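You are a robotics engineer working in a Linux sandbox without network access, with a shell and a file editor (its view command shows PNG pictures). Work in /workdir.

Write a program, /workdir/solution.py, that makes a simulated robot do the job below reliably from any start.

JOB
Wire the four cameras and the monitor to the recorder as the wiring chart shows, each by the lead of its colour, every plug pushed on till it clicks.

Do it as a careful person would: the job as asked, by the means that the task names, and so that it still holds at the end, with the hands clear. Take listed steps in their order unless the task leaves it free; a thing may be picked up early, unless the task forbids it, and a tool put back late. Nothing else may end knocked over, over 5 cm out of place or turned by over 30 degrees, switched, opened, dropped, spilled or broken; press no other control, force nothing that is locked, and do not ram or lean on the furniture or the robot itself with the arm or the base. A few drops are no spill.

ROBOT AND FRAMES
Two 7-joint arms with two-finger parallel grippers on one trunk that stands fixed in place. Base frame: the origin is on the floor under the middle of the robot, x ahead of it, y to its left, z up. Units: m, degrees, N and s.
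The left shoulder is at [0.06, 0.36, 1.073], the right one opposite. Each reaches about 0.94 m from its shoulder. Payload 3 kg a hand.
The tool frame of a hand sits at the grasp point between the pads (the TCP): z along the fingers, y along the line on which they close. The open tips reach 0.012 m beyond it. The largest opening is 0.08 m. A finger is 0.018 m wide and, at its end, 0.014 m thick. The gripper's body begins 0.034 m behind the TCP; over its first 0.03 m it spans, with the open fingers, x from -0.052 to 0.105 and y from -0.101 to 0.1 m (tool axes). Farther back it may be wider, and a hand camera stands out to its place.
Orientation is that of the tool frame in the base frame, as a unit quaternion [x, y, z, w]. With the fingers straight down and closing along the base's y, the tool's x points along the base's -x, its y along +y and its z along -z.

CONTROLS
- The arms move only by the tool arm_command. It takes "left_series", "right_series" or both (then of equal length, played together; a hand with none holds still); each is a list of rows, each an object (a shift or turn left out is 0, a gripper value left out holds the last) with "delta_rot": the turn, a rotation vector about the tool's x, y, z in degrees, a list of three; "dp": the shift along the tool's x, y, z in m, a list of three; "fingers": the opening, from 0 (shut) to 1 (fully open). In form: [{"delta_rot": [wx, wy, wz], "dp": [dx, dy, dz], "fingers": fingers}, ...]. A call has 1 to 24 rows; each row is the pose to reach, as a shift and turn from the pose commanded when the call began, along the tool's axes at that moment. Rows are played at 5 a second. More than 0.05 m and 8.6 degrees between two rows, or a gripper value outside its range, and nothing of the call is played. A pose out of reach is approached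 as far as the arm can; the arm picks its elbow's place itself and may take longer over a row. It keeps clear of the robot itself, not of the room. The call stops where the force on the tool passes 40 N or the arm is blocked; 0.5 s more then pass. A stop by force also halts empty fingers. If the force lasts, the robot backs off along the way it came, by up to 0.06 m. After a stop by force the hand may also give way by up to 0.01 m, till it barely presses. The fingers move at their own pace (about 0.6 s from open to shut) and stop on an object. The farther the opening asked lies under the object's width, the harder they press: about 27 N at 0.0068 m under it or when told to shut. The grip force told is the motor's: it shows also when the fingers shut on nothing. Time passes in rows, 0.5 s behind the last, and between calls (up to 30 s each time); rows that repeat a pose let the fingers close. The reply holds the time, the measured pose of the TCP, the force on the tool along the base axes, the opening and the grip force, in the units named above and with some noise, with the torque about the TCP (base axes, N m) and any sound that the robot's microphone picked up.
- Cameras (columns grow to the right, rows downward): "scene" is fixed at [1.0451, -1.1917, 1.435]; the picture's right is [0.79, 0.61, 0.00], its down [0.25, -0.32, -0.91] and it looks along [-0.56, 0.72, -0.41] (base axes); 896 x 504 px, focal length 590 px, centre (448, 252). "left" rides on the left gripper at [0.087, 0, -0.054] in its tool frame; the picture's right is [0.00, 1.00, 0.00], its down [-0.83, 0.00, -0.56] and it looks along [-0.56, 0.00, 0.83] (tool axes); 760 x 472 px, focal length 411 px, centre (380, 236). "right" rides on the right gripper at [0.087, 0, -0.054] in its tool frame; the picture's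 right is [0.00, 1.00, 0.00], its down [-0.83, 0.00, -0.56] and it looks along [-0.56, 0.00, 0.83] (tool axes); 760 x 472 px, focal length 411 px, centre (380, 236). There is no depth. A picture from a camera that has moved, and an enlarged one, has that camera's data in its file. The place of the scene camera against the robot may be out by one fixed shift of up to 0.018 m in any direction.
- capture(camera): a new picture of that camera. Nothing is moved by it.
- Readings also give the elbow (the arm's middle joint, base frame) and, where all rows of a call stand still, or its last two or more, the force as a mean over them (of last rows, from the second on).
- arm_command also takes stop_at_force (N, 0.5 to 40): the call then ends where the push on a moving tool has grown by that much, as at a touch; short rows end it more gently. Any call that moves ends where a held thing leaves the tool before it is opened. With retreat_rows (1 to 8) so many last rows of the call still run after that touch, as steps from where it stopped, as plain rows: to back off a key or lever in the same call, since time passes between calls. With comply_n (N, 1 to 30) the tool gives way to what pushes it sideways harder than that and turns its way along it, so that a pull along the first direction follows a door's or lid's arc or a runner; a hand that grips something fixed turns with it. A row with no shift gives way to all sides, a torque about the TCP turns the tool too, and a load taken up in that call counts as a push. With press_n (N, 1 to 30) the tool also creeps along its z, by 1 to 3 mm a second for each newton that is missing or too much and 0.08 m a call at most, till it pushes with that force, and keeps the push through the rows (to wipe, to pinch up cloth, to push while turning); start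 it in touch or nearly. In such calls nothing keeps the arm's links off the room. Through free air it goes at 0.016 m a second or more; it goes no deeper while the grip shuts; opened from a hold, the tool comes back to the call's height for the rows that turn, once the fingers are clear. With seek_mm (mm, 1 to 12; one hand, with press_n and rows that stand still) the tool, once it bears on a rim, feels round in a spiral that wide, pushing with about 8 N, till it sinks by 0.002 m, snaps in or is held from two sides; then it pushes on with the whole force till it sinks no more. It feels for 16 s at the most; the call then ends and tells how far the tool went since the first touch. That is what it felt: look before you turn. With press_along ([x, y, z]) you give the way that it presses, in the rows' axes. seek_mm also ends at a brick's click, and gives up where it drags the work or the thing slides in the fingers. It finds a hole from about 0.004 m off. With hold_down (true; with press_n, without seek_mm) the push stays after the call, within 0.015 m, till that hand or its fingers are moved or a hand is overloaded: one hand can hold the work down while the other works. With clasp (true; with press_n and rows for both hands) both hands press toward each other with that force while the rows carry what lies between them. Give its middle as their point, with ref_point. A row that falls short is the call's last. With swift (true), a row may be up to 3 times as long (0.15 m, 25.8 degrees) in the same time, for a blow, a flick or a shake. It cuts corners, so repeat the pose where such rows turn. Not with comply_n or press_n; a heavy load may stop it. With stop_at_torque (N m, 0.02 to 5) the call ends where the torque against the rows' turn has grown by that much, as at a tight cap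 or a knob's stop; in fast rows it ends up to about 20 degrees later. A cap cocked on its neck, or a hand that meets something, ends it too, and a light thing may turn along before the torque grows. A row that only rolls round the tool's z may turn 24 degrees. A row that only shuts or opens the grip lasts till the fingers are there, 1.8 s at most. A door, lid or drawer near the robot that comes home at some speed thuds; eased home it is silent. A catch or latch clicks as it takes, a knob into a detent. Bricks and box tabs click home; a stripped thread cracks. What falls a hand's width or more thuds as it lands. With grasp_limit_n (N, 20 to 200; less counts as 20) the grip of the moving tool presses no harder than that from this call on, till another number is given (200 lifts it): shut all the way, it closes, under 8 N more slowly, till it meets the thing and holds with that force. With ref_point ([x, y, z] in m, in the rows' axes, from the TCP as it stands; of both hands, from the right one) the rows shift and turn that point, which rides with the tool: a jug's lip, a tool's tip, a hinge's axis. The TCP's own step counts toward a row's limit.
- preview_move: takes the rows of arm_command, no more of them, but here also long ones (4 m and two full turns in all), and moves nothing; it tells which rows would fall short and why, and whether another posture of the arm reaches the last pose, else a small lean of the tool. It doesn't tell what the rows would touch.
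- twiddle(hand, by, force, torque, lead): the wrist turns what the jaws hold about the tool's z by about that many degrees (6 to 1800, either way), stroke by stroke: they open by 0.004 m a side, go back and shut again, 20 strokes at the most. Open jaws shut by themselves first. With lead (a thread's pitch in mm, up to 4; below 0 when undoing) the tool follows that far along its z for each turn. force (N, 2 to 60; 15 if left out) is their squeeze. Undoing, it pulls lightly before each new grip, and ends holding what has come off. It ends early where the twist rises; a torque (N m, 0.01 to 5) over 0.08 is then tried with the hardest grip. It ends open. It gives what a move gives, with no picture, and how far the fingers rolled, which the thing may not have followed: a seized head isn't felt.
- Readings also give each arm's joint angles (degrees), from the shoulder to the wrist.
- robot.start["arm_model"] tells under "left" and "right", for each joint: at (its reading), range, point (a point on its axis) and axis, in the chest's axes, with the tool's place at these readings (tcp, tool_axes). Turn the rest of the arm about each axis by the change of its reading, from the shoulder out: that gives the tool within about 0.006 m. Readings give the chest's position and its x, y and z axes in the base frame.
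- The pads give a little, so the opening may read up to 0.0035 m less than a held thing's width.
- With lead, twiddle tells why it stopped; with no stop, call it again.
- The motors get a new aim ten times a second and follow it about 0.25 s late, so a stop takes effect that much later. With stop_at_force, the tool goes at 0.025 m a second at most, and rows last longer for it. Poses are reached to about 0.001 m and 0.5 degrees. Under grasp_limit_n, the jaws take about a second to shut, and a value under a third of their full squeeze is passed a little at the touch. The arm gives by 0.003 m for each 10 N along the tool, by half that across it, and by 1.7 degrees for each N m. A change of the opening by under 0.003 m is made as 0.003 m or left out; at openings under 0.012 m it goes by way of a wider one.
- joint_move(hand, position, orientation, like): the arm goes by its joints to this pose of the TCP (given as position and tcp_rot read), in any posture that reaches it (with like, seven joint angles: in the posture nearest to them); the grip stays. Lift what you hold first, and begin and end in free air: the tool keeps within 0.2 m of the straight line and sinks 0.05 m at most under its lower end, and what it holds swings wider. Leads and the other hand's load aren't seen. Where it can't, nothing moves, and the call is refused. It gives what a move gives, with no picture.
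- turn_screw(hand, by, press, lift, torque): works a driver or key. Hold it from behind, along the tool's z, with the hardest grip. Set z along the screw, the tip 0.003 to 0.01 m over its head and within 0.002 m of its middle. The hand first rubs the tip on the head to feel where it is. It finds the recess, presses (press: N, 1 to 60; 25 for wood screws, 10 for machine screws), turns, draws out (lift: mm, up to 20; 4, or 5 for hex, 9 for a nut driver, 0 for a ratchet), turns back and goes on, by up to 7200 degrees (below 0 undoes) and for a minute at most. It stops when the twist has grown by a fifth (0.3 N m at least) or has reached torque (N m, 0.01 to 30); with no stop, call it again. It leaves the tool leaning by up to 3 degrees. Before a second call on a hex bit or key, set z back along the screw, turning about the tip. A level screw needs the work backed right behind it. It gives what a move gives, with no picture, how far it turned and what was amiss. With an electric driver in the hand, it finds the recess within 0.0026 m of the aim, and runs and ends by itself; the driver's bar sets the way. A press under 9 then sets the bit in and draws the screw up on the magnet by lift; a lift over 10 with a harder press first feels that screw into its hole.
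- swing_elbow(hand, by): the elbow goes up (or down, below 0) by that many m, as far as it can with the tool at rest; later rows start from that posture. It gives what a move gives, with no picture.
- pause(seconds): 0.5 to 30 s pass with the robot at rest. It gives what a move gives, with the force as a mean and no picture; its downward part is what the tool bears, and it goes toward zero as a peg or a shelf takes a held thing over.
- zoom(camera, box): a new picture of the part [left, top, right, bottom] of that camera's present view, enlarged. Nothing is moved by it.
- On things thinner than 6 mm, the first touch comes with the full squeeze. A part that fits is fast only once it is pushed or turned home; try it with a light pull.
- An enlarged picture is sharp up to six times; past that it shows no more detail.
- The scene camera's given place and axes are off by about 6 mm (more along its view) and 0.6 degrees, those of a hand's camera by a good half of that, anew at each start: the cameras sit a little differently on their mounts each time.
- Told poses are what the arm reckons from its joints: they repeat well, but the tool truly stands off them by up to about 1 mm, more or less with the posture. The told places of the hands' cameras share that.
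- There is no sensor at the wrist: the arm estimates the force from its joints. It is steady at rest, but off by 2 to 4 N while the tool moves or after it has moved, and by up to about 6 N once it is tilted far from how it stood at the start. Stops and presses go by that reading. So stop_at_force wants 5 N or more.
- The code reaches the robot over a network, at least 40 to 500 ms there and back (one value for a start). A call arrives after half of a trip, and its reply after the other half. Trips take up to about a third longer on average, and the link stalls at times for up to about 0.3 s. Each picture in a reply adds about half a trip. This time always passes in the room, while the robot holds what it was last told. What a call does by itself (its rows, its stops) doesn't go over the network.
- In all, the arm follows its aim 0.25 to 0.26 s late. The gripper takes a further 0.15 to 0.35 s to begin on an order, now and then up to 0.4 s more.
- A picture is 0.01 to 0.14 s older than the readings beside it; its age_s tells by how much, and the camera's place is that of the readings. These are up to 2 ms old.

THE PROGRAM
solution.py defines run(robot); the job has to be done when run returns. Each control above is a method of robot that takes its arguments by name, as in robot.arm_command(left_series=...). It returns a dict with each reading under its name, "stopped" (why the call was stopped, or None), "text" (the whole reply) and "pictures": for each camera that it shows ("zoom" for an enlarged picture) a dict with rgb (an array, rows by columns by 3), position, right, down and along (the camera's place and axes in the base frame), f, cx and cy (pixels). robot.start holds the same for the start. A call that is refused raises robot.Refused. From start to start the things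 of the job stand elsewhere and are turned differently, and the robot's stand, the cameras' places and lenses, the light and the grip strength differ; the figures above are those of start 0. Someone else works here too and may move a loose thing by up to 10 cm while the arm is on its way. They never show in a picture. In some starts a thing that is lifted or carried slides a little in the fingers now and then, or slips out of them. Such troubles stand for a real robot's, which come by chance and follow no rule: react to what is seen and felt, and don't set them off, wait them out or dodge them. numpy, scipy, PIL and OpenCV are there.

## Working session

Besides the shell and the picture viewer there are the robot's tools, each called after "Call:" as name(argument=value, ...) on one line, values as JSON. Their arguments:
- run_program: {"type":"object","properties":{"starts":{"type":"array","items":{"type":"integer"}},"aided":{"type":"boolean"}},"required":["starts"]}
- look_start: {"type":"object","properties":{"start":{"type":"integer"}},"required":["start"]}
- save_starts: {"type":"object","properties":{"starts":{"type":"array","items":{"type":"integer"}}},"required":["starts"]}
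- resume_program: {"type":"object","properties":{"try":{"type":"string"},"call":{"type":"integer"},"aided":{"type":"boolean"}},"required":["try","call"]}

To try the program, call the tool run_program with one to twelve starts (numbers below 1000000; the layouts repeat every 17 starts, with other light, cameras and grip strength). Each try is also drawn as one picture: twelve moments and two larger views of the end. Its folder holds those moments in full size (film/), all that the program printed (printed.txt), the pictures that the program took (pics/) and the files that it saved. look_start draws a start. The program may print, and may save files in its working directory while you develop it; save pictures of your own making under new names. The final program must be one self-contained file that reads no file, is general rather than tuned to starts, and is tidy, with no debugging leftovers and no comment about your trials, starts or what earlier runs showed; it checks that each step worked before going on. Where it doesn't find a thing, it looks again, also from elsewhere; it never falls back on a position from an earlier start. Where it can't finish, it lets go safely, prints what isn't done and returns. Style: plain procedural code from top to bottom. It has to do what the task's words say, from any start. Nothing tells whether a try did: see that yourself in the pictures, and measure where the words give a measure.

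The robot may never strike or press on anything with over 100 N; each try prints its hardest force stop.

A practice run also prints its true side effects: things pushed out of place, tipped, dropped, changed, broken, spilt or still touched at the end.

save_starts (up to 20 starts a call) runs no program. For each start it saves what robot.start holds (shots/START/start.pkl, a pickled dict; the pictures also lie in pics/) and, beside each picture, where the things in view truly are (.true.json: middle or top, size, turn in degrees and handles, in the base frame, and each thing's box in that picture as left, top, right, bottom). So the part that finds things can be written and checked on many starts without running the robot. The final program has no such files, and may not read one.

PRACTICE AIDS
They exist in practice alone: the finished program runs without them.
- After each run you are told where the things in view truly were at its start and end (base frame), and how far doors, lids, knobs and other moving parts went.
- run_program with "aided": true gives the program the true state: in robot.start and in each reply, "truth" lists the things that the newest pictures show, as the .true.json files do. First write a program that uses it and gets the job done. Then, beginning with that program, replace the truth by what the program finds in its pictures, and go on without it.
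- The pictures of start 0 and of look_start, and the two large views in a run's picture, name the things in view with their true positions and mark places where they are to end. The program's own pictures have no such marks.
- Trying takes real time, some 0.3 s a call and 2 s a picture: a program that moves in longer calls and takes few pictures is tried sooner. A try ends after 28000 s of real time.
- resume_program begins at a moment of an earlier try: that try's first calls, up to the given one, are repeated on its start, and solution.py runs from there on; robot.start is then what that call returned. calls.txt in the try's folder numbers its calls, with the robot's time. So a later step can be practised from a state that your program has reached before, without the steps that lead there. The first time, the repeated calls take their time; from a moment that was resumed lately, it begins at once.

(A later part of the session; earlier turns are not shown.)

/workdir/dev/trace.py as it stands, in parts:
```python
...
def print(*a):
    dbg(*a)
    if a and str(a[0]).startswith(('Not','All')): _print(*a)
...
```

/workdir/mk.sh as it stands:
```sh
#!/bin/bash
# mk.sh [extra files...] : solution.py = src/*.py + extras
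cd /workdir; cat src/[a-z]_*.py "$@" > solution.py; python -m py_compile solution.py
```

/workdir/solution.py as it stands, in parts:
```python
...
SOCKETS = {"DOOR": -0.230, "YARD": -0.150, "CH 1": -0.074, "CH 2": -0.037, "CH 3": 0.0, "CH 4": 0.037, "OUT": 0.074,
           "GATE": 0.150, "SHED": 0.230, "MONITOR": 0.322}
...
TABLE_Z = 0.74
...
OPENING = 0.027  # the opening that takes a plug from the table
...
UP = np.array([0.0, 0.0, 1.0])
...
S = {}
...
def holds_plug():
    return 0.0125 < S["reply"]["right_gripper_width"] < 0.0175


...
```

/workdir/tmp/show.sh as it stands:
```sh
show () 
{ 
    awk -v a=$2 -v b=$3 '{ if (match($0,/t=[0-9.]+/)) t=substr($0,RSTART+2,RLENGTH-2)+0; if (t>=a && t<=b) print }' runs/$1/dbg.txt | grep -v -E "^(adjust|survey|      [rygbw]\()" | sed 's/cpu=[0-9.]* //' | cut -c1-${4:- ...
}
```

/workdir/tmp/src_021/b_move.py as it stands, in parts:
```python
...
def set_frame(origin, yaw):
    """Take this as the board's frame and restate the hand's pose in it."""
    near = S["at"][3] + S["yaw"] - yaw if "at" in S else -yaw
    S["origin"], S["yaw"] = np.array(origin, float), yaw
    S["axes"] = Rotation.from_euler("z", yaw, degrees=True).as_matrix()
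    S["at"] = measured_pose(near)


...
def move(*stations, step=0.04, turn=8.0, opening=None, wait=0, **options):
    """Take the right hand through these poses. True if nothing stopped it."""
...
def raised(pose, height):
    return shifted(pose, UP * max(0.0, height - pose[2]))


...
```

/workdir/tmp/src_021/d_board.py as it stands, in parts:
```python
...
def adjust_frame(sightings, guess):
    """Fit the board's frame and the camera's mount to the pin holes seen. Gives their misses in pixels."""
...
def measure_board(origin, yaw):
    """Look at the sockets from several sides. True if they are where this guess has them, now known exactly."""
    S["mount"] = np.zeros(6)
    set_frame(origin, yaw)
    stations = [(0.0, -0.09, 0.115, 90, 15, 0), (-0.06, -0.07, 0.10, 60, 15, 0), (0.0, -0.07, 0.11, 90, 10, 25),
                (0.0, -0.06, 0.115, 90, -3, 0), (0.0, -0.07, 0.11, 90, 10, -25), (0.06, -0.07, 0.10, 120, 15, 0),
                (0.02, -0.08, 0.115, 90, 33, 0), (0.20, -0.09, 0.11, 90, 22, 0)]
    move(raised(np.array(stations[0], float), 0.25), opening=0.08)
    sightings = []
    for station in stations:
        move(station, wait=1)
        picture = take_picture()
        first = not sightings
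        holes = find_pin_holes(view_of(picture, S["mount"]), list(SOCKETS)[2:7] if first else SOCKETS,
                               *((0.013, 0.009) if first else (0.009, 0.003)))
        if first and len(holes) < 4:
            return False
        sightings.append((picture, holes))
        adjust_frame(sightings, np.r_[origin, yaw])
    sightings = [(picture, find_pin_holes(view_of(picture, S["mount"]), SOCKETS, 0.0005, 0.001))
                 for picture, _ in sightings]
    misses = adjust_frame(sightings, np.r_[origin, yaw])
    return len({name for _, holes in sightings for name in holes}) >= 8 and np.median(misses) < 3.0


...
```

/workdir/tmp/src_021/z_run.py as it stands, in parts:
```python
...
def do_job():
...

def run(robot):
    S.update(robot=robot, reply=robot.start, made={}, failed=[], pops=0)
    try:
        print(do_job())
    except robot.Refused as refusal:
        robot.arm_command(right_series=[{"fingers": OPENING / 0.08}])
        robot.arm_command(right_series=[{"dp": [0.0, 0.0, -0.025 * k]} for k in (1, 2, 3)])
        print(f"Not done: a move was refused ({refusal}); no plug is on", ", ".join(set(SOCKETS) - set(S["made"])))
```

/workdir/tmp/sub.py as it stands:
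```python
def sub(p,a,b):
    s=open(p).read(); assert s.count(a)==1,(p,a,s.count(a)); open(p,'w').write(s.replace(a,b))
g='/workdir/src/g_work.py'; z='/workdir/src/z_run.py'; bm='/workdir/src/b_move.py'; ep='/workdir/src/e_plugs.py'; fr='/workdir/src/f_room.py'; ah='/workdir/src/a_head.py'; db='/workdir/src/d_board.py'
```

Call:
run_program(starts=[132,536,519,525,578,572,584,515,521,591,583,554])

```text
start 132: the program ran to its end; ended at 652 s after 280 calls; force stops 0; side effects: none; picture: runs/026_start132/film.png
truly, at the start (base frame, m): yellow patch lead middle [0.637, -0.127, 0.743]; yellow patch plug middle [0.484, 0.016, 0.748], turned 35.0 degrees; yellow patch plug middle [0.79, -0.271, 0.748], turned 36.0 degrees; blue patch lead middle [0.751, -0.074, 0.743]; blue patch plug middle [0.584, 0.052, 0.748], turned 22.0 degrees; blue patch plug middle [0.919, -0.2, 0.748], turned 30.0 degrees; red patch lead middle [0.528, -0.133, 0.743]; red patch plug middle [0.376, 0.012, 0.748], turned 37.0 degrees; red patch plug middle [0.68, -0.278, 0.748], turned 37.0 degrees; green patch lead middle [0.61, -0.039, 0.743]; green patch plug middle [0.488, 0.13, 0.748], turned 23.0 degrees; green patch plug middle [0.753, -0.189, 0.748], turned 18.0 degrees; white patch lead middle [0.62, -0.034, 0.744]; white patch plug middle [0.451, 0.088, 0.748], turned 36.0 degrees; white patch plug middle [0.8, -0.142, 0.748], turned 51.0 degrees; wiring chart middle [0.882, 0.226, 0.873], turned -44.0 degrees
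truly, at the end (base frame, m): yellow patch lead middle [0.506, 0.08, 0.754]; yellow patch plug middle [0.647, 0.084, 0.774], turned -48.0 degrees; yellow patch plug middle [0.511, 0.221, 0.774], turned -51.0 degrees; blue patch lead middle [0.563, 0.022, 0.751]; blue patch plug middle [0.567, 0.164, 0.772], turned -35.0 degrees; blue patch plug middle [0.699, 0.032, 0.773], turned -53.0 degrees; red patch lead middle [0.629, -0.038, 0.759]; red patch plug middle [0.621, 0.11, 0.773], turned 131.0 degrees; red patch plug middle [0.779, -0.048, 0.774], turned -120.0 degrees; green patch lead middle [0.689, -0.095, 0.757]; green patch plug middle [0.836, -0.105, 0.775], turned 138.0 degrees; green patch plug middle [0.673, 0.058, 0.775], turned 135.0 degrees; white patch lead middle [0.753, -0.15, 0.754]; white patch plug middle [0.901, -0.17, 0.773], turned -40.0 degrees; white patch plug middle [0.726, 0.005, 0.774], turned 135.0 degrees
All ten plugs are home.

start 536: the program ran to its end; ended at 553 s after 265 calls; force stops 0; side effects: none; picture: runs/026_start536/film.png
truly, at the start (base frame, m): yellow patch lead middle [0.71, -0.1, 0.744]; yellow patch plug middle [0.597, 0.072, 0.748], turned 41.0 degrees; yellow patch plug middle [0.814, -0.279, 0.748], turned 25.0 degrees; blue patch lead middle [0.671, 0.022, 0.743]; blue patch plug middle [0.515, 0.163, 0.748], turned 7.0 degrees; blue patch plug middle [0.824, -0.121, 0.748], turned 18.0 degrees; red patch lead middle [0.633, -0.217, 0.743]; red patch plug middle [0.496, -0.058, 0.748], turned 31.0 degrees; red patch plug middle [0.769, -0.377, 0.748], turned 31.0 degrees; green patch lead middle [0.661, -0.058, 0.743]; green patch plug middle [0.501, 0.078, 0.748], turned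 27.0 degrees; green patch plug middle [0.821, -0.193, 0.748], turned 12.0 degrees; white patch lead middle [0.52, -0.039, 0.743]; white patch plug middle [0.376, 0.114, 0.748], turned 35.0 degrees; white patch plug middle [0.665, -0.191, 0.748], turned 36.0 degrees
truly, at the end (base frame, m): yellow patch lead middle [0.509, 0.078, 0.755]; yellow patch plug middle [0.647, 0.084, 0.776], turned -142.0 degrees; yellow patch plug middle [0.511, 0.221, 0.774], turned -49.0 degrees; blue patch lead middle [0.564, 0.022, 0.754]; blue patch plug middle [0.568, 0.164, 0.774], turned 133.0 degrees; blue patch plug middle [0.7, 0.032, 0.774], turned -44.0 degrees; red patch lead middle [0.63, -0.039, 0.761]; red patch plug middle [0.621, 0.11, 0.774], turned 152.0 degrees; red patch plug middle [0.779, -0.048, 0.775], turned 20.0 degrees; green patch lead middle [0.685, -0.089, 0.754]; green patch plug middle [0.836, -0.105, 0.774], turned -60.0 degrees; green patch plug middle [0.673, 0.058, 0.772], turned 180.0 degrees; white patch lead middle [0.749, -0.15, 0.758]; white patch plug middle [0.726, 0.006, 0.774], turned -178.0 degrees; white patch plug middle [0.901, -0.17, 0.774], turned 135.0 degrees
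All ten plugs are home.

start 519: the program ran to its end; ended at 555 s after 282 calls; force stops 0; side effects: none; picture: runs/026_start519/film.png
truly, at the start (base frame, m): yellow patch lead middle [0.71, -0.1, 0.744]; yellow patch plug middle [0.597, 0.072, 0.748], turned 41.0 degrees; yellow patch plug middle [0.814, -0.279, 0.748], turned 25.0 degrees; blue patch lead middle [0.671, 0.022, 0.743]; blue patch plug middle [0.515, 0.163, 0.748], turned 7.0 degrees; blue patch plug middle [0.824, -0.121, 0.748], turned 18.0 degrees; red patch lead middle [0.633, -0.217, 0.743]; red patch plug middle [0.496, -0.058, 0.748], turned 31.0 degrees; red patch plug middle [0.769, -0.377, 0.748], turned 31.0 degrees; green patch lead middle [0.661, -0.058, 0.743]; green patch plug middle [0.501, 0.078, 0.748], turned 27.0 degrees; green patch plug middle [0.821, -0.193, 0.748], turned 12.0 degrees; white patch lead middle [0.52, -0.039, 0.743]; white patch plug middle [0.376, 0.114, 0.748], turned 35.0 degrees; white patch plug middle [0.665, -0.191, 0.748], turned 36.0 degrees
truly, at the end (base frame, m): yellow patch lead middle [0.51, 0.078, 0.755]; yellow patch plug middle [0.646, 0.084, 0.776], turned 146.0 degrees; yellow patch plug middle [0.511, 0.221, 0.774], turned -16.0 degrees; blue patch lead middle [0.565, 0.022, 0.752]; blue patch plug middle [0.567, 0.164, 0.772], turned -19.0 degrees; blue patch plug middle [0.7, 0.032, 0.775], turned 3.0 degrees; red patch lead middle [0.63, -0.039, 0.762]; red patch plug middle [0.621, 0.11, 0.775], turned -50.0 degrees; red patch plug middle [0.78, -0.048, 0.775], turned -28.0 degrees; green patch lead middle [0.686, -0.091, 0.755]; green patch plug middle [0.836, -0.105, 0.774], turned 127.0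 degrees; green patch plug middle [0.673, 0.058, 0.774], turned 135.0 degrees; white patch lead middle [0.751, -0.15, 0.755]; white patch plug middle [0.901, -0.17, 0.774], turned -45.0 degrees; white patch plug middle [0.726, 0.005, 0.774], turned 135.0 degrees
All ten plugs are home.

start 525: the program ran to its end; ended at 498 s after 255 calls; force stops 0; side effects: none; picture: runs/026_start525/film.png
truly, at the start (base frame, m): yellow patch lead middle [0.638, -0.123, 0.743]; yellow patch plug middle [0.486, 0.023, 0.748], turned 35.0 degrees; yellow patch plug middle [0.789, -0.269, 0.748], turned 35.0 degrees; blue patch lead middle [0.711, -0.088, 0.743]; blue patch plug middle [0.619, 0.096, 0.748], turned -2.0 degrees; blue patch plug middle [0.845, -0.248, 0.748], turned 28.0 degrees; red patch lead middle [0.551, -0.163, 0.743]; red patch plug middle [0.401, -0.016, 0.748], turned 37.0 degrees; red patch plug middle [0.7, -0.31, 0.748], turned 37.0 degrees; green patch lead middle [0.593, -0.005, 0.743]; green patch plug middle [0.462, 0.159, 0.748], turned 29.0 degrees; green patch plug middle [0.73, -0.164, 0.748], turned 35.0 degrees; white patch lead middle [0.512, -0.058, 0.743]; white patch plug middle [0.357, 0.084, 0.748], turned 41.0 degrees; white patch plug middle [0.667, -0.199, 0.748], turned 41.0 degrees
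truly, at the end (base frame, m): yellow patch lead middle [0.503, 0.083, 0.754]; yellow patch plug middle [0.647, 0.084, 0.772], turned 126.0 degrees; yellow patch plug middle [0.51, 0.221, 0.775], turned -42.0 degrees; blue patch lead middle [0.558, 0.027, 0.755]; blue patch plug middle [0.699, 0.032, 0.774], turned 179.0 degrees; blue patch plug middle [0.567, 0.164, 0.774], turned -35.0 degrees; red patch lead middle [0.63, -0.039, 0.758]; red patch plug middle [0.621, 0.11, 0.774], turned 136.0 degrees; red patch plug middle [0.779, -0.048, 0.772], turned -143.0 degrees; green patch lead middle [0.686, -0.093, 0.755]; green patch plug middle [0.673, 0.058, 0.775], turned -48.0 degrees; green patch plug middle [0.836, -0.105, 0.773], turned 152.0 degrees; white patch lead middle [0.748, -0.15, 0.756]; white patch plug middle [0.726, 0.006, 0.774], turned 110.0 degrees; white patch plug middle [0.901, -0.17, 0.774], turned 141.0 degrees
All ten plugs are home.

start 578: the program ran to its end; ended at 533 s after 281 calls; force stops 0; side effects: none; picture: runs/026_start578/film.png
truly, at the start (base frame, m): yellow patch lead middle [0.734, -0.061, 0.744]; yellow patch plug middle [0.614, 0.11, 0.748], turned -125.0 degrees; yellow patch plug middle [0.876, -0.214, 0.748], turned 31.0 degrees; blue patch lead middle [0.688, 0.026, 0.743]; blue patch plug middle [0.532, 0.156, 0.748], turned 17.0 degrees; blue patch plug middle [0.827, -0.118, 0.748], turned 5.0 degrees; red patch lead middle [0.608, -0.204, 0.743]; red patch plug middle [0.46, -0.055, 0.748], turned 35.0 degrees; red patch plug middle [0.755, -0.354, 0.748], turned 35.0 degrees; green patch lead middle [0.6, -0.062, 0.743]; green patch plug middle [0.451, 0.086, 0.748], turned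 38.0 degrees; green patch plug middle [0.749, -0.21, 0.748], turned 38.0 degrees; white patch lead middle [0.604, -0.137, 0.743]; white patch plug middle [0.459, 0.015, 0.748], turned 36.0 degrees; white patch plug middle [0.749, -0.289, 0.748], turned 36.0 degrees; wiring chart middle [0.918, 0.224, 0.873], turned -52.0 degrees
truly, at the end (base frame, m): yellow patch lead middle [0.511, 0.075, 0.755]; yellow patch plug middle [0.647, 0.084, 0.775], turned 136.0 degrees; yellow patch plug middle [0.511, 0.221, 0.773], turned 139.0 degrees; blue patch lead middle [0.56, 0.026, 0.755]; blue patch plug middle [0.567, 0.164, 0.774], turned 140.0 degrees; blue patch plug middle [0.7, 0.032, 0.774], turned 135.0 degrees; red patch lead middle [0.629, -0.038, 0.762]; red patch plug middle [0.621, 0.11, 0.774], turned 162.0 degrees; red patch plug middle [0.779, -0.048, 0.773], turned -158.0 degrees; green patch lead middle [0.686, -0.093, 0.756]; green patch plug middle [0.673, 0.058, 0.774], turned -45.0 degrees; green patch plug middle [0.836, -0.105, 0.774], turned -162.0 degrees; white patch lead middle [0.749, -0.15, 0.757]; white patch plug middle [0.726, 0.006, 0.775], turned -160.0 degrees; white patch plug middle [0.901, -0.17, 0.774], turned 137.0 degrees
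All ten plugs are home.

start 572: the program ran to its end; ended at 671 s after 308 calls; force stops 0; side effects: none; picture: runs/026_start572/film.png
truly, at the start (base frame, m): yellow patch lead middle [0.711, -0.074, 0.744]; yellow patch plug middle [0.6, 0.099, 0.748], turned 52.0 degrees; yellow patch plug middle [0.798, -0.263, 0.748], turned 9.0 degrees; blue patch lead middle [0.672, 0.048, 0.743]; blue patch plug middle [0.519, 0.191, 0.748], turned 15.0 degrees; blue patch plug middle [0.825, -0.096, 0.748], turned 28.0 degrees; red patch lead middle [0.532, -0.138, 0.743]; red patch plug middle [0.385, 0.012, 0.748], turned 35.0 degrees; red patch plug middle [0.678, -0.289, 0.748], turned 35.0 degrees; green patch lead middle [0.663, -0.021, 0.743]; green patch plug middle [0.515, 0.128, 0.748], turned 30.0 degrees; green patch plug middle [0.811, -0.169, 0.748], turned 38.0 degrees; white patch lead middle [0.575, -0.08, 0.743]; white patch plug middle [0.43, 0.071, 0.748], turned 37.0 degrees; white patch plug middle [0.722, -0.231, 0.748], turned 37.0 degrees; red cap middle [0.882, -0.397, 0.747], turned 135.0 degrees
truly, at the end (base frame, m): yellow patch lead middle [0.508, 0.078, 0.754]; yellow patch plug middle [0.647, 0.084, 0.774], turned 143.0 degrees; yellow patch plug middle [0.511, 0.221, 0.774], turned 46.0 degrees; blue patch lead middle [0.56, 0.024, 0.757]; blue patch plug middle [0.7, 0.031, 0.774], turned -156.0 degrees; blue patch plug middle [0.567, 0.164, 0.774], turned 32.0 degrees; red patch lead middle [0.631, -0.041, 0.76]; red patch plug middle [0.622, 0.11, 0.774], turned 173.0 degrees; red patch plug middle [0.779, -0.048, 0.773], turned -170.0 degrees; green patch lead middle [0.684, -0.09, 0.754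]; green patch plug middle [0.673, 0.058, 0.774], turned -48.0 degrees; green patch plug middle [0.836, -0.105, 0.774], turned 132.0 degrees; white patch lead middle [0.75, -0.15, 0.754]; white patch plug middle [0.726, 0.006, 0.774], turned 123.0 degrees; white patch plug middle [0.901, -0.17, 0.774], turned 133.0 degrees
All ten plugs are home.

start 584: the program ran to its end; ended at 586 s after 296 calls; force stops 0; side effects: none; picture: runs/026_start584/film.png
truly, at the start (base frame, m): yellow patch lead middle [0.589, 0.002, 0.743]; yellow patch plug middle [0.441, 0.151, 0.748], turned 31.0 degrees; yellow patch plug middle [0.738, -0.146, 0.748], turned 32.0 degrees; blue patch lead middle [0.585, 0.159, 0.743]; blue patch plug middle [0.432, 0.304, 0.748], turned 32.0 degrees; blue patch plug middle [0.737, 0.015, 0.748], turned 33.0 degrees; red patch lead middle [0.599, -0.096, 0.743]; red patch plug middle [0.456, 0.057, 0.748], turned 31.0 degrees; red patch plug middle [0.742, -0.249, 0.748], turned 11.0 degrees; green patch lead middle [0.509, 0.109, 0.743]; green patch plug middle [0.363, 0.26, 0.748], turned 37.0 degrees; green patch plug middle [0.656, -0.041, 0.748], turned 37.0 degrees; white patch lead middle [0.509, -0.004, 0.744]; white patch plug middle [0.346, 0.128, 0.748], turned 29.0 degrees; white patch plug middle [0.676, -0.131, 0.748], turned 23.0 degrees; red cap middle [0.847, -0.291, 0.747], turned 135.0 degrees
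truly, at the end (base frame, m): yellow patch lead middle [0.47, 0.186, 0.754]; yellow patch plug middle [0.612, 0.19, 0.774], turned 134.0 degrees; yellow patch plug middle [0.475, 0.327, 0.773], turned -71.0 degrees; blue patch lead middle [0.528, 0.129, 0.754]; blue patch plug middle [0.532, 0.27, 0.773], turned 64.0 degrees; blue patch plug middle [0.664, 0.138, 0.773], turned 157.0 degrees; red patch lead middle [0.595, 0.068, 0.759]; red patch plug middle [0.585, 0.217, 0.774], turned 145.0 degrees; red patch plug middle [0.744, 0.058, 0.774], turned -91.0 degrees; green patch lead middle [0.652, 0.015, 0.754]; green patch plug middle [0.801, 0.001, 0.773], turned -13.0 degrees; green patch plug middle [0.638, 0.164, 0.774], turned 62.0 degrees; white patch lead middle [0.715, -0.043, 0.753]; white patch plug middle [0.69, 0.112, 0.773], turned 41.0 degrees; white patch plug middle [0.866, -0.064, 0.774], turned 138.0 degrees
All ten plugs are home.

start 515: the program ran to its end; ended at 564 s after 274 calls; force stops 0; side effects: none; picture: runs/026_start515/film.png
truly, at the start (base frame, m): yellow patch lead middle [0.752, -0.12, 0.743]; yellow patch plug middle [0.639, 0.058, 0.748], turned -148.0 degrees; yellow patch plug middle [0.868, -0.295, 0.748], turned 34.0 degrees; blue patch lead middle [0.677, 0.001, 0.743]; blue patch plug middle [0.539, 0.159, 0.748], turned 44.0 degrees; blue patch plug middle [0.814, -0.158, 0.748], turned 49.0 degrees; red patch lead middle [0.554, -0.146, 0.743]; red patch plug middle [0.398, -0.005, 0.748], turned 37.0 degrees; red patch plug middle [0.708, -0.289, 0.748], turned 38.0 degrees; green patch lead middle [0.578, 0.009, 0.743]; green patch plug middle [0.447, 0.173, 0.748], turned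 30.0 degrees; green patch plug middle [0.71, -0.155, 0.748], turned 31.0 degrees; white patch lead middle [0.571, -0.054, 0.743]; white patch plug middle [0.441, 0.111, 0.748], turned 30.0 degrees; white patch plug middle [0.701, -0.219, 0.748], turned 30.0 degrees; wiring chart middle [0.884, 0.266, 0.873], turned -51.0 degrees
truly, at the end (base frame, m): yellow patch lead middle [0.509, 0.078, 0.753]; yellow patch plug middle [0.647, 0.084, 0.774], turned 170.0 degrees; yellow patch plug middle [0.511, 0.221, 0.774], turned 161.0 degrees; blue patch lead middle [0.566, 0.017, 0.753]; blue patch plug middle [0.698, 0.033, 0.773], turned 43.0 degrees; blue patch plug middle [0.568, 0.163, 0.773], turned 143.0 degrees; red patch lead middle [0.632, -0.039, 0.758]; red patch plug middle [0.621, 0.11, 0.774], turned 137.0 degrees; red patch plug middle [0.78, -0.049, 0.774], turned 56.0 degrees; green patch lead middle [0.685, -0.089, 0.754]; green patch plug middle [0.836, -0.105, 0.773], turned 9.0 degrees; green patch plug middle [0.673, 0.058, 0.773], turned 152.0 degrees; white patch lead middle [0.75, -0.15, 0.753]; white patch plug middle [0.726, 0.005, 0.772], turned 76.0 degrees; white patch plug middle [0.901, -0.17, 0.774], turned 135.0 degrees
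All ten plugs are home.

start 521: the program ran to its end; ended at 732 s after 303 calls; force stops 0; side effects: none; picture: runs/026_start521/film.png
truly, at the start (base frame, m): yellow patch lead middle [0.711, -0.074, 0.744]; yellow patch plug middle [0.6, 0.099, 0.748], turned 52.0 degrees; yellow patch plug middle [0.798, -0.263, 0.748], turned 9.0 degrees; blue patch lead middle [0.672, 0.048, 0.743]; blue patch plug middle [0.519, 0.191, 0.748], turned 15.0 degrees; blue patch plug middle [0.825, -0.096, 0.748], turned 28.0 degrees; red patch lead middle [0.532, -0.138, 0.743]; red patch plug middle [0.385, 0.012, 0.748], turned 35.0 degrees; red patch plug middle [0.678, -0.289, 0.748], turned 35.0 degrees; green patch lead middle [0.663, -0.021, 0.743]; green patch plug middle [0.515, 0.128, 0.748], turned 30.0 degrees; green patch plug middle [0.811, -0.169, 0.748], turned 38.0 degrees; white patch lead middle [0.575, -0.08, 0.743]; white patch plug middle [0.43, 0.071, 0.748], turned 37.0 degrees; white patch plug middle [0.722, -0.231, 0.748], turned 37.0 degrees; wiring chart middle [0.959, 0.207, 0.873], turned -46.0 degrees
truly, at the end (base frame, m): yellow patch lead middle [0.506, 0.081, 0.755]; yellow patch plug middle [0.647, 0.084, 0.776], turned -141.0 degrees; yellow patch plug middle [0.51, 0.221, 0.773], turned -49.0 degrees; blue patch lead middle [0.561, 0.024, 0.757]; blue patch plug middle [0.567, 0.164, 0.774], turned -49.0 degrees; blue patch plug middle [0.699, 0.032, 0.774], turned -45.0 degrees; red patch lead middle [0.631, -0.04, 0.762]; red patch plug middle [0.621, 0.11, 0.774], turned -111.0 degrees; red patch plug middle [0.78, -0.048, 0.774], turned 139.0 degrees; green patch lead middle [0.685, -0.091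, 0.755]; green patch plug middle [0.673, 0.058, 0.774], turned -45.0 degrees; green patch plug middle [0.836, -0.105, 0.775], turned 102.0 degrees; white patch lead middle [0.752, -0.151, 0.755]; white patch plug middle [0.726, 0.006, 0.774], turned -47.0 degrees; white patch plug middle [0.901, -0.17, 0.774], turned 135.0 degrees
All ten plugs are home.

start 591: the program ran to its end; ended at 701 s after 319 calls; force stops 0; side effects: none; picture: runs/026_start591/film.png
truly, at the start (base frame, m): yellow patch lead middle [0.637, -0.127, 0.743]; yellow patch plug middle [0.484, 0.016, 0.748], turned 35.0 degrees; yellow patch plug middle [0.79, -0.271, 0.748], turned 36.0 degrees; blue patch lead middle [0.751, -0.074, 0.743]; blue patch plug middle [0.584, 0.052, 0.748], turned 22.0 degrees; blue patch plug middle [0.919, -0.2, 0.748], turned 30.0 degrees; red patch lead middle [0.528, -0.133, 0.743]; red patch plug middle [0.376, 0.012, 0.748], turned 37.0 degrees; red patch plug middle [0.68, -0.278, 0.748], turned 37.0 degrees; green patch lead middle [0.61, -0.039, 0.743]; green patch plug middle [0.488, 0.13, 0.748], turned 23.0 degrees; green patch plug middle [0.753, -0.189, 0.748], turned 18.0 degrees; white patch lead middle [0.62, -0.034, 0.744]; white patch plug middle [0.451, 0.088, 0.748], turned 36.0 degrees; white patch plug middle [0.8, -0.142, 0.748], turned 51.0 degrees; wiring chart middle [0.882, 0.226, 0.873], turned -44.0 degrees
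truly, at the end (base frame, m): yellow patch lead middle [0.506, 0.079, 0.755]; yellow patch plug middle [0.647, 0.084, 0.774], turned 136.0 degrees; yellow patch plug middle [0.511, 0.221, 0.775], turned 42.0 degrees; blue patch lead middle [0.561, 0.024, 0.754]; blue patch plug middle [0.567, 0.164, 0.774], turned -89.0 degrees; blue patch plug middle [0.699, 0.032, 0.774], turned -46.0 degrees; red patch lead middle [0.633, -0.043, 0.761]; red patch plug middle [0.621, 0.11, 0.774], turned -45.0 degrees; red patch plug middle [0.779, -0.048, 0.775], turned -44.0 degrees; green patch lead middle [0.687, -0.091, 0.756]; green patch plug middle [0.836, -0.105, 0.774], turned 159.0 degrees; green patch plug middle [0.673, 0.058, 0.774], turned -37.0 degrees; white patch lead middle [0.75, -0.147, 0.752]; white patch plug middle [0.901, -0.17, 0.774], turned -43.0 degrees; white patch plug middle [0.726, 0.005, 0.773], turned -68.0 degrees
All ten plugs are home.

start 583: the program ran to its end; ended at 636 s after 289 calls; force stops 0; side effects: none; picture: runs/026_start583/film.png
truly, at the start (base frame, m): yellow patch lead middle [0.752, -0.12, 0.743]; yellow patch plug middle [0.639, 0.058, 0.748], turned -148.0 degrees; yellow patch plug middle [0.868, -0.295, 0.748], turned 34.0 degrees; blue patch lead middle [0.677, 0.001, 0.743]; blue patch plug middle [0.539, 0.159, 0.748], turned 44.0 degrees; blue patch plug middle [0.814, -0.158, 0.748], turned 49.0 degrees; red patch lead middle [0.554, -0.146, 0.743]; red patch plug middle [0.398, -0.005, 0.748], turned 37.0 degrees; red patch plug middle [0.708, -0.289, 0.748], turned 38.0 degrees; green patch lead middle [0.578, 0.009, 0.743]; green patch plug middle [0.447, 0.173, 0.748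], turned 30.0 degrees; green patch plug middle [0.71, -0.155, 0.748], turned 31.0 degrees; white patch lead middle [0.571, -0.054, 0.743]; white patch plug middle [0.441, 0.111, 0.748], turned 30.0 degrees; white patch plug middle [0.701, -0.219, 0.748], turned 30.0 degrees; wiring chart middle [0.884, 0.266, 0.873], turned -51.0 degrees
truly, at the end (base frame, m): yellow patch lead middle [0.51, 0.077, 0.754]; yellow patch plug middle [0.647, 0.084, 0.774], turned -67.0 degrees; yellow patch plug middle [0.511, 0.221, 0.775], turned 37.0 degrees; blue patch lead middle [0.562, 0.021, 0.754]; blue patch plug middle [0.7, 0.032, 0.775], turned 179.0 degrees; blue patch plug middle [0.567, 0.163, 0.773], turned -114.0 degrees; red patch lead middle [0.631, -0.039, 0.759]; red patch plug middle [0.621, 0.11, 0.775], turned 172.0 degrees; red patch plug middle [0.78, -0.048, 0.774], turned -25.0 degrees; green patch lead middle [0.685, -0.088, 0.755]; green patch plug middle [0.836, -0.105, 0.774], turned 126.0 degrees; green patch plug middle [0.673, 0.058, 0.774], turned -13.0 degrees; white patch lead middle [0.75, -0.15, 0.755]; white patch plug middle [0.726, 0.006, 0.774], turned -38.0 degrees; white patch plug middle [0.901, -0.17, 0.774], turned 130.0 degrees
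All ten plugs are home.

start 554: the program ran to its end; ended at 529 s after 264 calls; force stops 0; side effects: none; picture: runs/026_start554/film.png
truly, at the start (base frame, m): yellow patch lead middle [0.696, 0.001, 0.743]; yellow patch plug middle [0.549, 0.151, 0.748], turned 31.0 degrees; yellow patch plug middle [0.843, -0.149, 0.748], turned 32.0 degrees; blue patch lead middle [0.707, -0.088, 0.744]; blue patch plug middle [0.551, 0.052, 0.748], turned -104.0 degrees; blue patch plug middle [0.863, -0.229, 0.748], turned 25.0 degrees; red patch lead middle [0.617, -0.214, 0.743]; red patch plug middle [0.476, -0.059, 0.748], turned 33.0 degrees; red patch plug middle [0.758, -0.37, 0.748], turned 33.0 degrees; green patch lead middle [0.576, 0.025, 0.743]; green patch plug middle [0.406, 0.149, 0.748], turned 68.0 degrees; green patch plug middle [0.747, -0.097, 0.748], turned 76.0 degrees; white patch lead middle [0.541, -0.103, 0.743]; white patch plug middle [0.391, 0.044, 0.748], turned 38.0 degrees; white patch plug middle [0.691, -0.249, 0.748], turned 39.0 degrees; red cap middle [0.882, -0.397, 0.747], turned 135.0 degrees
truly, at the end (base frame, m): yellow patch lead middle [0.508, 0.078, 0.754]; yellow patch plug middle [0.511, 0.221, 0.774], turned 109.0 degrees; yellow patch plug middle [0.647, 0.084, 0.774], turned -45.0 degrees; blue patch lead middle [0.56, 0.026, 0.755]; blue patch plug middle [0.567, 0.164, 0.774], turned -150.0 degrees; blue patch plug middle [0.699, 0.032, 0.774], turned 7.0 degrees; red patch lead middle [0.63, -0.039, 0.761]; red patch plug middle [0.621, 0.11, 0.774], turned -150.0 degrees; red patch plug middle [0.78, -0.048, 0.775], turned 34.0 degrees; green patch lead middle [0.686, -0.092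, 0.754]; green patch plug middle [0.673, 0.058, 0.775], turned -165.0 degrees; green patch plug middle [0.836, -0.105, 0.774], turned 2.0 degrees; white patch lead middle [0.75, -0.149, 0.755]; white patch plug middle [0.726, 0.006, 0.774], turned -43.0 degrees; white patch plug middle [0.901, -0.17, 0.774], turned 138.0 degrees
All ten plugs are home.
```

```bash
cd /workdir && python tmp/sm.py 026 | python -c "
import sys,re
for line in sys.stdin:
    line=line.rstrip()
    if line.startswith('##') or 'seated' in line: print(line); continue
    parts=re.split(r'(?=\[\d+\])',line)
    print('    ',' | '.join(p.strip() for p in parts if '!' in p or 'unplug' in p))
" | cut -c1-700
```

```text
## 026_start132 layout 13
     [11]b(-0.06,-0.08)>YARDL !GRASP-FAIL(c5.8 t-42) | [29]b(0.15,-0.08)>CH 4 !mv@276:the held thing left the tool; the comman(d0) !GRASP-FAIL(c0.8 t9)
   seated n -0.0156..-0.0140 skew 2 minmatch 0.74
## 026_start515 layout 5
     
   seated n -0.0153..-0.0135 skew 4 minmatch 0.74
## 026_start519 layout 9
     [27]b(0.18,-0.12)>CH 4 !mv@228:the held thing left the tool; the comman(d1) !GRASP-FAIL(c2.1 t0) | [55]r(-0.04,-0.22)>CH 1 !mv@490:seek(d16)
   seated n -0.0156..-0.0131 skew 3 minmatch 0.75
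## 026_start521 layout 11
     [15]y(0.10,-0.10)>CH 2 (c7.4 t0) !heard snap [28.8, 52.8, 9.8, 83.8, -10.2, 38.2, -3.8]@168 | [32]b(-0.20,-0.09)>YARDL !GRASP-FAIL(c9.4 t0) | [52]unplug w(0.32,-0.01)>MONITORL !heard pop@529
   seated n -0.0151..-0.0138 skew 2 minmatch 0.76
## 026_start525 layout 15
     [26]g(-0.05,-0.10)>CH 3 !mv@219:seek(d17)
   seated n -0.0156..-0.0131 skew 4 minmatch 0.79
## 026_start536 layout 9
     
   seated n -0.0157..-0.0133 skew 3 minmatch 0.76
## 026_start554 layout 10
     
   seated n -0.0148..-0.0136 skew 2 minmatch 0.75
## 026_start572 layout 11
     
   seated n -0.0158..-0.0132 skew 3 minmatch 0.74
## 026_start578 layout 0
     [10]y(0.34,-0.06)>DOORL !GRASP-FAIL(noplan) | [14]b(-0.16,-0.10)>YARDL !mv@79:the held thing left the tool; the comman(d1) !GRASP-FAIL(c0.0 t0)
   seated n -0.0153..-0.0140 skew 2 minmatch 0.69
## 026_start583 layout 5
     [62]r(-0.15,-0.25)>CH 1 !mv@563:seek(d15)
   seated n -0.0162..-0.0136 skew 2 minmatch 0.77
## 026_start584 layout 6
     [29]unplug g(0.23,-0.01)>SHEDL !heard pop@221
   seated n -0.0156..-0.0133 skew 2 minmatch 0.78
## 026_start591 layout 13
     [10]b(-0.06,-0.08)>YARDL !GRASP-FAIL(c6.3 t-42) | [61]r(0.24,-0.25)>GATE !push_on-FAIL !mv@564:touch(d3)
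   seated n -0.0151..-0.0136 skew 2 minmatch 0.76
```

```bash
cd /workdir && . tmp/show.sh; show 026_start521 145 180 330; echo; show 026_start591 545 570 300; echo; show 026_start583 550 580 330
```

```text
fit_held_plug t=146 pic19: [-0.0025 -0.0007 0.0103 7.0] m0.69
    mv t=168.4 ok=False goal[-0.0377 -0.0357 0.0435 90.0 7.0 0.0] meas[-0.0373 -0.0177 0.0443 91.0 6.1 0.3] F=[-7.7, -8.2, -2.7] w=0.0158 the right tool went since the first touch: [0.0047, 0.0041, 0.0009] | heard: snap [28.8, 52.8, 9.8, 83.8, -10.2, 38.2, -3.8]
push_on t=172 pic19: True
choose_step t=176 pic20: =========== take green(0.260,-0.079)>SHED LAY:11.1 hd6 [-0.11 -0.11]
      alt take green(-0.159,-0.078)>SHED LAY:11.6 take green(0.260,-0.079)>CH 3 LAY:13.0 take green(-0.159,-0.078)>CH 3 LAY:13.1 push blue(0.217,-0.017)>None:13.4

    mv t=551.6 ok=True goal[0.2381 -0.2501 0.0149 12.5 10.0 0.0] meas[0.2379 -0.2499 0.0146 12.2 9.9 -0.2] F=[-0.9, -0.4, 1.4] w=0.027  
    mv t=553.0 ok=True goal[0.2381 -0.2501 0.0149 12.5 10.0 0.0] meas[0.2379 -0.2499 0.0146 12.2 10.0 0.3] F=[-1.7, -0.3, 1.3] w=0.0161  
grasp t=554 pic64: [-0.0020 0.0000 0.0073 10.0]
fit_held_plug t=559 pic65: [-0.0010 0.0004 0.0141 -10.0] m0.51
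push_on t=559 pic65: False
    mv t=564.3 ok=False goal[0.1700 -0.1000 0.0231 90.0 0.0 0.0] meas[0.1707 -0.0990 0.0263 89.8 -0.0 -0.1] F=[2.3, -0.1, 1.5] w=0.0137 stopped in row 4 (right hand): the force on the tool changed by as much as was asked; the commanded pose now lies on the row's line, as far along as the tool got [1
put_down t=567 pic65: done
choose_step t=570 pic66: =========== take red(-0.163,-0.262)>CH 1 LAY:11.4 hd188 [ 0.27 -0.17]
      alt take red(0.177,-0.097)>CH 1 LAY:11.6 take red(0.177,-0.097)>GATE LAY:12.0 take red(-0.163,-0.262)>GATE LAY:12.2

    mv t=563.4 ok=False goal[-0.0740 -0.0338 0.0422 90.0 9.0 -0.0] meas[-0.0731 -0.0191 0.0419 91.5 8.2 0.2] F=[1.9, 4.4, -3.2] w=0.0159 the right tool went since the first touch: [0.004, 0.0029, -0.0002] | stopped in row 3 (right hand): it sank and bears again, or is held from two sides; the commanded pose is now the measured o
fit_held_plug t=566 pic67: [-0.0005 0.0000 0.0088 8.0] m0.66
    mv t=574.7 ok=False goal[-0.0740 -0.0337 0.0447 90.0 8.0 0.0] meas[-0.0736 -0.0169 0.0433 90.2 5.9 0.2] F=[-3.1, -0.9, -0.5] w=0.0159 the right tool went since the first touch: [0.0079, 0.0071, -0.0016] | heard: snap | stopped in row 3 (right hand): it sank and bears again, or is held from two sides; the commanded pose is no
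push_on t=578 pic67: True
```

```bash
cd /workdir && cp -r src tmp/src_026 && cat > tmp/ed.py <<'E'
exec(open('tmp/sub.py').read())
sub('src/b_move.py','''    near = S["at"][3] + S["yaw"] - yaw if "at" in S else -yaw
''','''    near = S["at"][3] + S["yaw"] - yaw
''')
sub('src/d_board.py','''    misses = adjust_frame(sightings, np.r_[origin, yaw])
    return len({name for _, holes in sightings for name in holes}) >= 8 and np.median(misses) < 3.0
''','''    sockets_seen = {name for _, holes in sightings for name in holes}
    return len(sockets_seen) >= 8 and np.median(adjust_frame(sightings, np.r_[origin, yaw])) < 3.0
''')
sub('src/z_run.py','''def run(robot):
    S.update(robot=robot, reply=robot.start, made={}, failed=[], pops=0)
    try:
        print(do_job())
    except robot.Refused as refusal:
        robot.arm_command(right_series=[{"fingers": OPENING / 0.08}])
        robot.arm_command(right_series=[{"dp": [0.0, 0.0, -0.025 * k]} for k in (1, 2, 3)])
        print(f"Not done: a move was refused ({refusal}); no plug is on", ", ".join(set(SOCKETS) - set(S["made"])))
''','''def let_go():
    """Set a plug that is still held down in front of the board, and lift the open hand."""
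    if holds_plug():
        low = np.array([S["at"][0], -0.12, 0.018, S["at"][3], 10.0, 0.0])
        move(raised(low, S["at"][2]), raised(low, 0.06), step=0.02)
        move(low, step=0.004, stop_at_force=7.0)
    move(S["at"], opening=OPENING)
    move(raised(S["at"], 0.2))


def run(robot):
    S.update(robot=robot, reply=robot.start, at=np.zeros(6), yaw=0.0, made={}, failed=[], pops=0)
    set_frame(TABLE_Z * UP, 0.0)
    try:
        print(do_job())
    except robot.Refused as refusal:
        let_go()
        left = [name for name in SOCKETS if name not in S["made"]]
        print(f"Not done: a call was refused ({refusal}); no plug is home on " + ", ".join(left) + ".")
''')
E
python tmp/ed.py && cat > dev/refuse.py <<'E'


def push_on(colour, socket, held):
    S["robot"].arm_command(right_series=[{"dp": [0.0, 0.0, 0.3]}])
E
./mk.sh dev/refuse.py && tail -32 solution.py
```

```text
    if chart is None:
        return "Not done: the wiring chart could not be read; nothing is wired."
    print("Chart:", "; ".join(f"{device} to {socket} by {colour}" for colour, (device, socket) in chart.items()))
    loose = wire(chart)
    move(raised(S["at"], 0.12), OVERVIEW)
    left = [name for name in SOCKETS if name not in S["made"] or name in loose]
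    return "Not done: no plug is home on " + ", ".join(left) + "." if left else "All ten plugs are home."


def let_go():
    """Set a plug that is still held down in front of the board, and lift the open hand."""
    if holds_plug():
        low = np.array([S["at"][0], -0.12, 0.018, S["at"][3], 10.0, 0.0])
        move(raised(low, S["at"][2]), raised(low, 0.06), step=0.02)
        move(low, step=0.004, stop_at_force=7.0)
    move(S["at"], opening=OPENING)
    move(raised(S["at"], 0.2))


def run(robot):
    S.update(robot=robot, reply=robot.start, at=np.zeros(6), yaw=0.0, made={}, failed=[], pops=0)
    set_frame(TABLE_Z * UP, 0.0)
    try:
        print(do_job())
    except robot.Refused as refusal:
        let_go()
        left = [name for name in SOCKETS if name not in S["made"]]
        print(f"Not done: a call was refused ({refusal}); no plug is home on " + ", ".join(left) + ".")


def push_on(colour, socket, held):
    S["robot"].arm_command(right_series=[{"dp": [0.0, 0.0, 0.3]}])
```

Call:
run_program(starts=[120])

```text
start 120: the program ran to its end; ended at 109 s after 57 calls; force stops 0; side effects: none; picture: runs/027_start120/film.png
truly, at the start (base frame, m): yellow patch lead middle [0.562, -0.008, 0.743]; yellow patch plug middle [0.423, 0.149, 0.748], turned 29.0 degrees; yellow patch plug middle [0.701, -0.165, 0.748], turned 30.0 degrees; blue patch lead middle [0.746, -0.029, 0.743]; blue patch plug middle [0.601, 0.123, 0.748], turned 29.0 degrees; blue patch plug middle [0.891, -0.182, 0.748], turned 30.0 degrees; red patch lead middle [0.599, -0.166, 0.743]; red patch plug middle [0.452, -0.017, 0.748], turned 34.0 degrees; red patch plug middle [0.746, -0.316, 0.748], turned 35.0 degrees; green patch lead middle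 [0.633, -0.053, 0.743]; green patch plug middle [0.496, 0.106, 0.748], turned 32.0 degrees; green patch plug middle [0.77, -0.212, 0.748], turned 32.0 degrees; white patch lead middle [0.575, -0.091, 0.743]; white patch plug middle [0.437, 0.068, 0.748], turned 32.0 degrees; white patch plug middle [0.713, -0.249, 0.748], turned 33.0 degrees; wiring chart middle [0.854, 0.254, 0.873], turned -43.0 degrees
truly, at the end (base frame, m): yellow patch lead middle [0.562, -0.008, 0.743]; yellow patch plug middle [0.423, 0.149, 0.748], turned 29.0 degrees; yellow patch plug middle [0.701, -0.165, 0.748], turned 48.0 degrees; blue patch lead middle [0.605, -0.061, 0.745]; blue patch plug middle [0.784, -0.152, 0.748], turned -133.0 degrees; blue patch plug middle [0.486, 0.095, 0.749], turned 44.0 degrees; red patch lead middle [0.599, -0.166, 0.743]; red patch plug middle [0.452, -0.017, 0.748], turned 34.0 degrees; red patch plug middle [0.746, -0.316, 0.748], turned 35.0 degrees; green patch lead middle [0.631, -0.054, 0.743]; green patch plug middle [0.498, 0.108, 0.748], turned 41.0 degrees; green patch plug middle [0.77, -0.212, 0.748], turned 36.0 degrees; white patch lead middle [0.575, -0.091, 0.743]; white patch plug middle [0.437, 0.068, 0.748], turned 35.0 degrees; white patch plug middle [0.713, -0.249, 0.748], turned 37.0 degrees; wiring chart middle [0.854, 0.254, 0.873], turned -43.0 degrees
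Chart: GATE to CH 1 by red; DOOR to CH 2 by yellow; SHED to CH 3 by green; YARD to CH 4 by blue; MONITOR to OUT by white
Not done: a call was refused (row 1 steps farther than a row can; nothing moved); no plug is home on DOOR, YARD, CH 1, CH 2, CH 3, CH 4, OUT, GATE, SHED, MONITOR.
```

```bash
cd /workdir && ./mk.sh && wc -l solution.py && awk 'length>120' solution.py | wc -l; grep -nE "open\(|pickle|truth|imwrite|imread|dbg|TODO|sleep|\btrial|\bstarts?\b" solution.py | cut -c1-150; grep -n "print(" solution.py | cut -c1-150; python - <<'E'
import ast,re
src=open('/workdir/solution.py').read(); t=ast.parse(src)
names=[n.name for n in t.body if isinstance(n,ast.FunctionDef)]+[x.id for n in t.body if isinstance(n,ast.Assign) for x in n.targets if isinstance(x,ast.Name)]+[a.asname or a.name for n in t.body if isinstance(n,(ast.Import,ast.ImportFrom)) for a in n.names]
print('unused:',[n for n in names if len(re.findall(r'\b'+n+r'\b',src))<2]); print('dups:',{n for n in names if names.count(n)>1})
E
md5sum solution.py
```

```text
1379 solution.py
0
133:def along_glide(start, goal, shares):
135:    first, last = [shifted(pose, -HANGS_BEHIND * way(pose[3])) for pose in (start, goal)]
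141:    start = S["at"]
142:    length = np.linalg.norm(goal[:3] - start[:3] - HANGS_BEHIND * (way(goal[3]) - way(start[3])))
143:    rows = max(length / 0.025, abs(goal[3] - start[3]) / 7.0, 1.0)
146:    return all(move(*along_glide(start, goal, (part + shares / shares[-1]) / parts)) for part in range(parts))
158:    start = S["reply"]
159:    axes = Rotation.from_quat(start["left_tcp_rot"]).as_matrix()
160:    shift = axes.T @ (np.array([0.25, 0.62, 1.15]) - start["left_position"])
332:    guesses = [guess[1:] for guess in guess_board(S["robot"].start["pictures"].items())[:2]]
359:                x, y = x + box[1].start, y + box[0].start
654:            starts, ends, top = [
657:            angle = 2 * np.arctan2((ends - starts)[..., 1], (ends - starts)[..., 0])
658:            found = sample(field, (starts + ends) / 2)
1372:    S.update(robot=robot, reply=robot.start, at=np.zeros(6), yaw=0.0, made={}, failed=[], pops=0)
1354:    print("Chart:", "; ".join(f"{device} to {socket} by {colour}" for colour, (device, socket) in chart.items()))
1375:        print(do_job())
1379:        print(f"Not done: a call was refused ({refusal}); no plug is home on " + ", ".join(left) + ".")
unused: []
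dups: set()
cf677397a4f3347e13198f4a2222e7a2  solution.py
```

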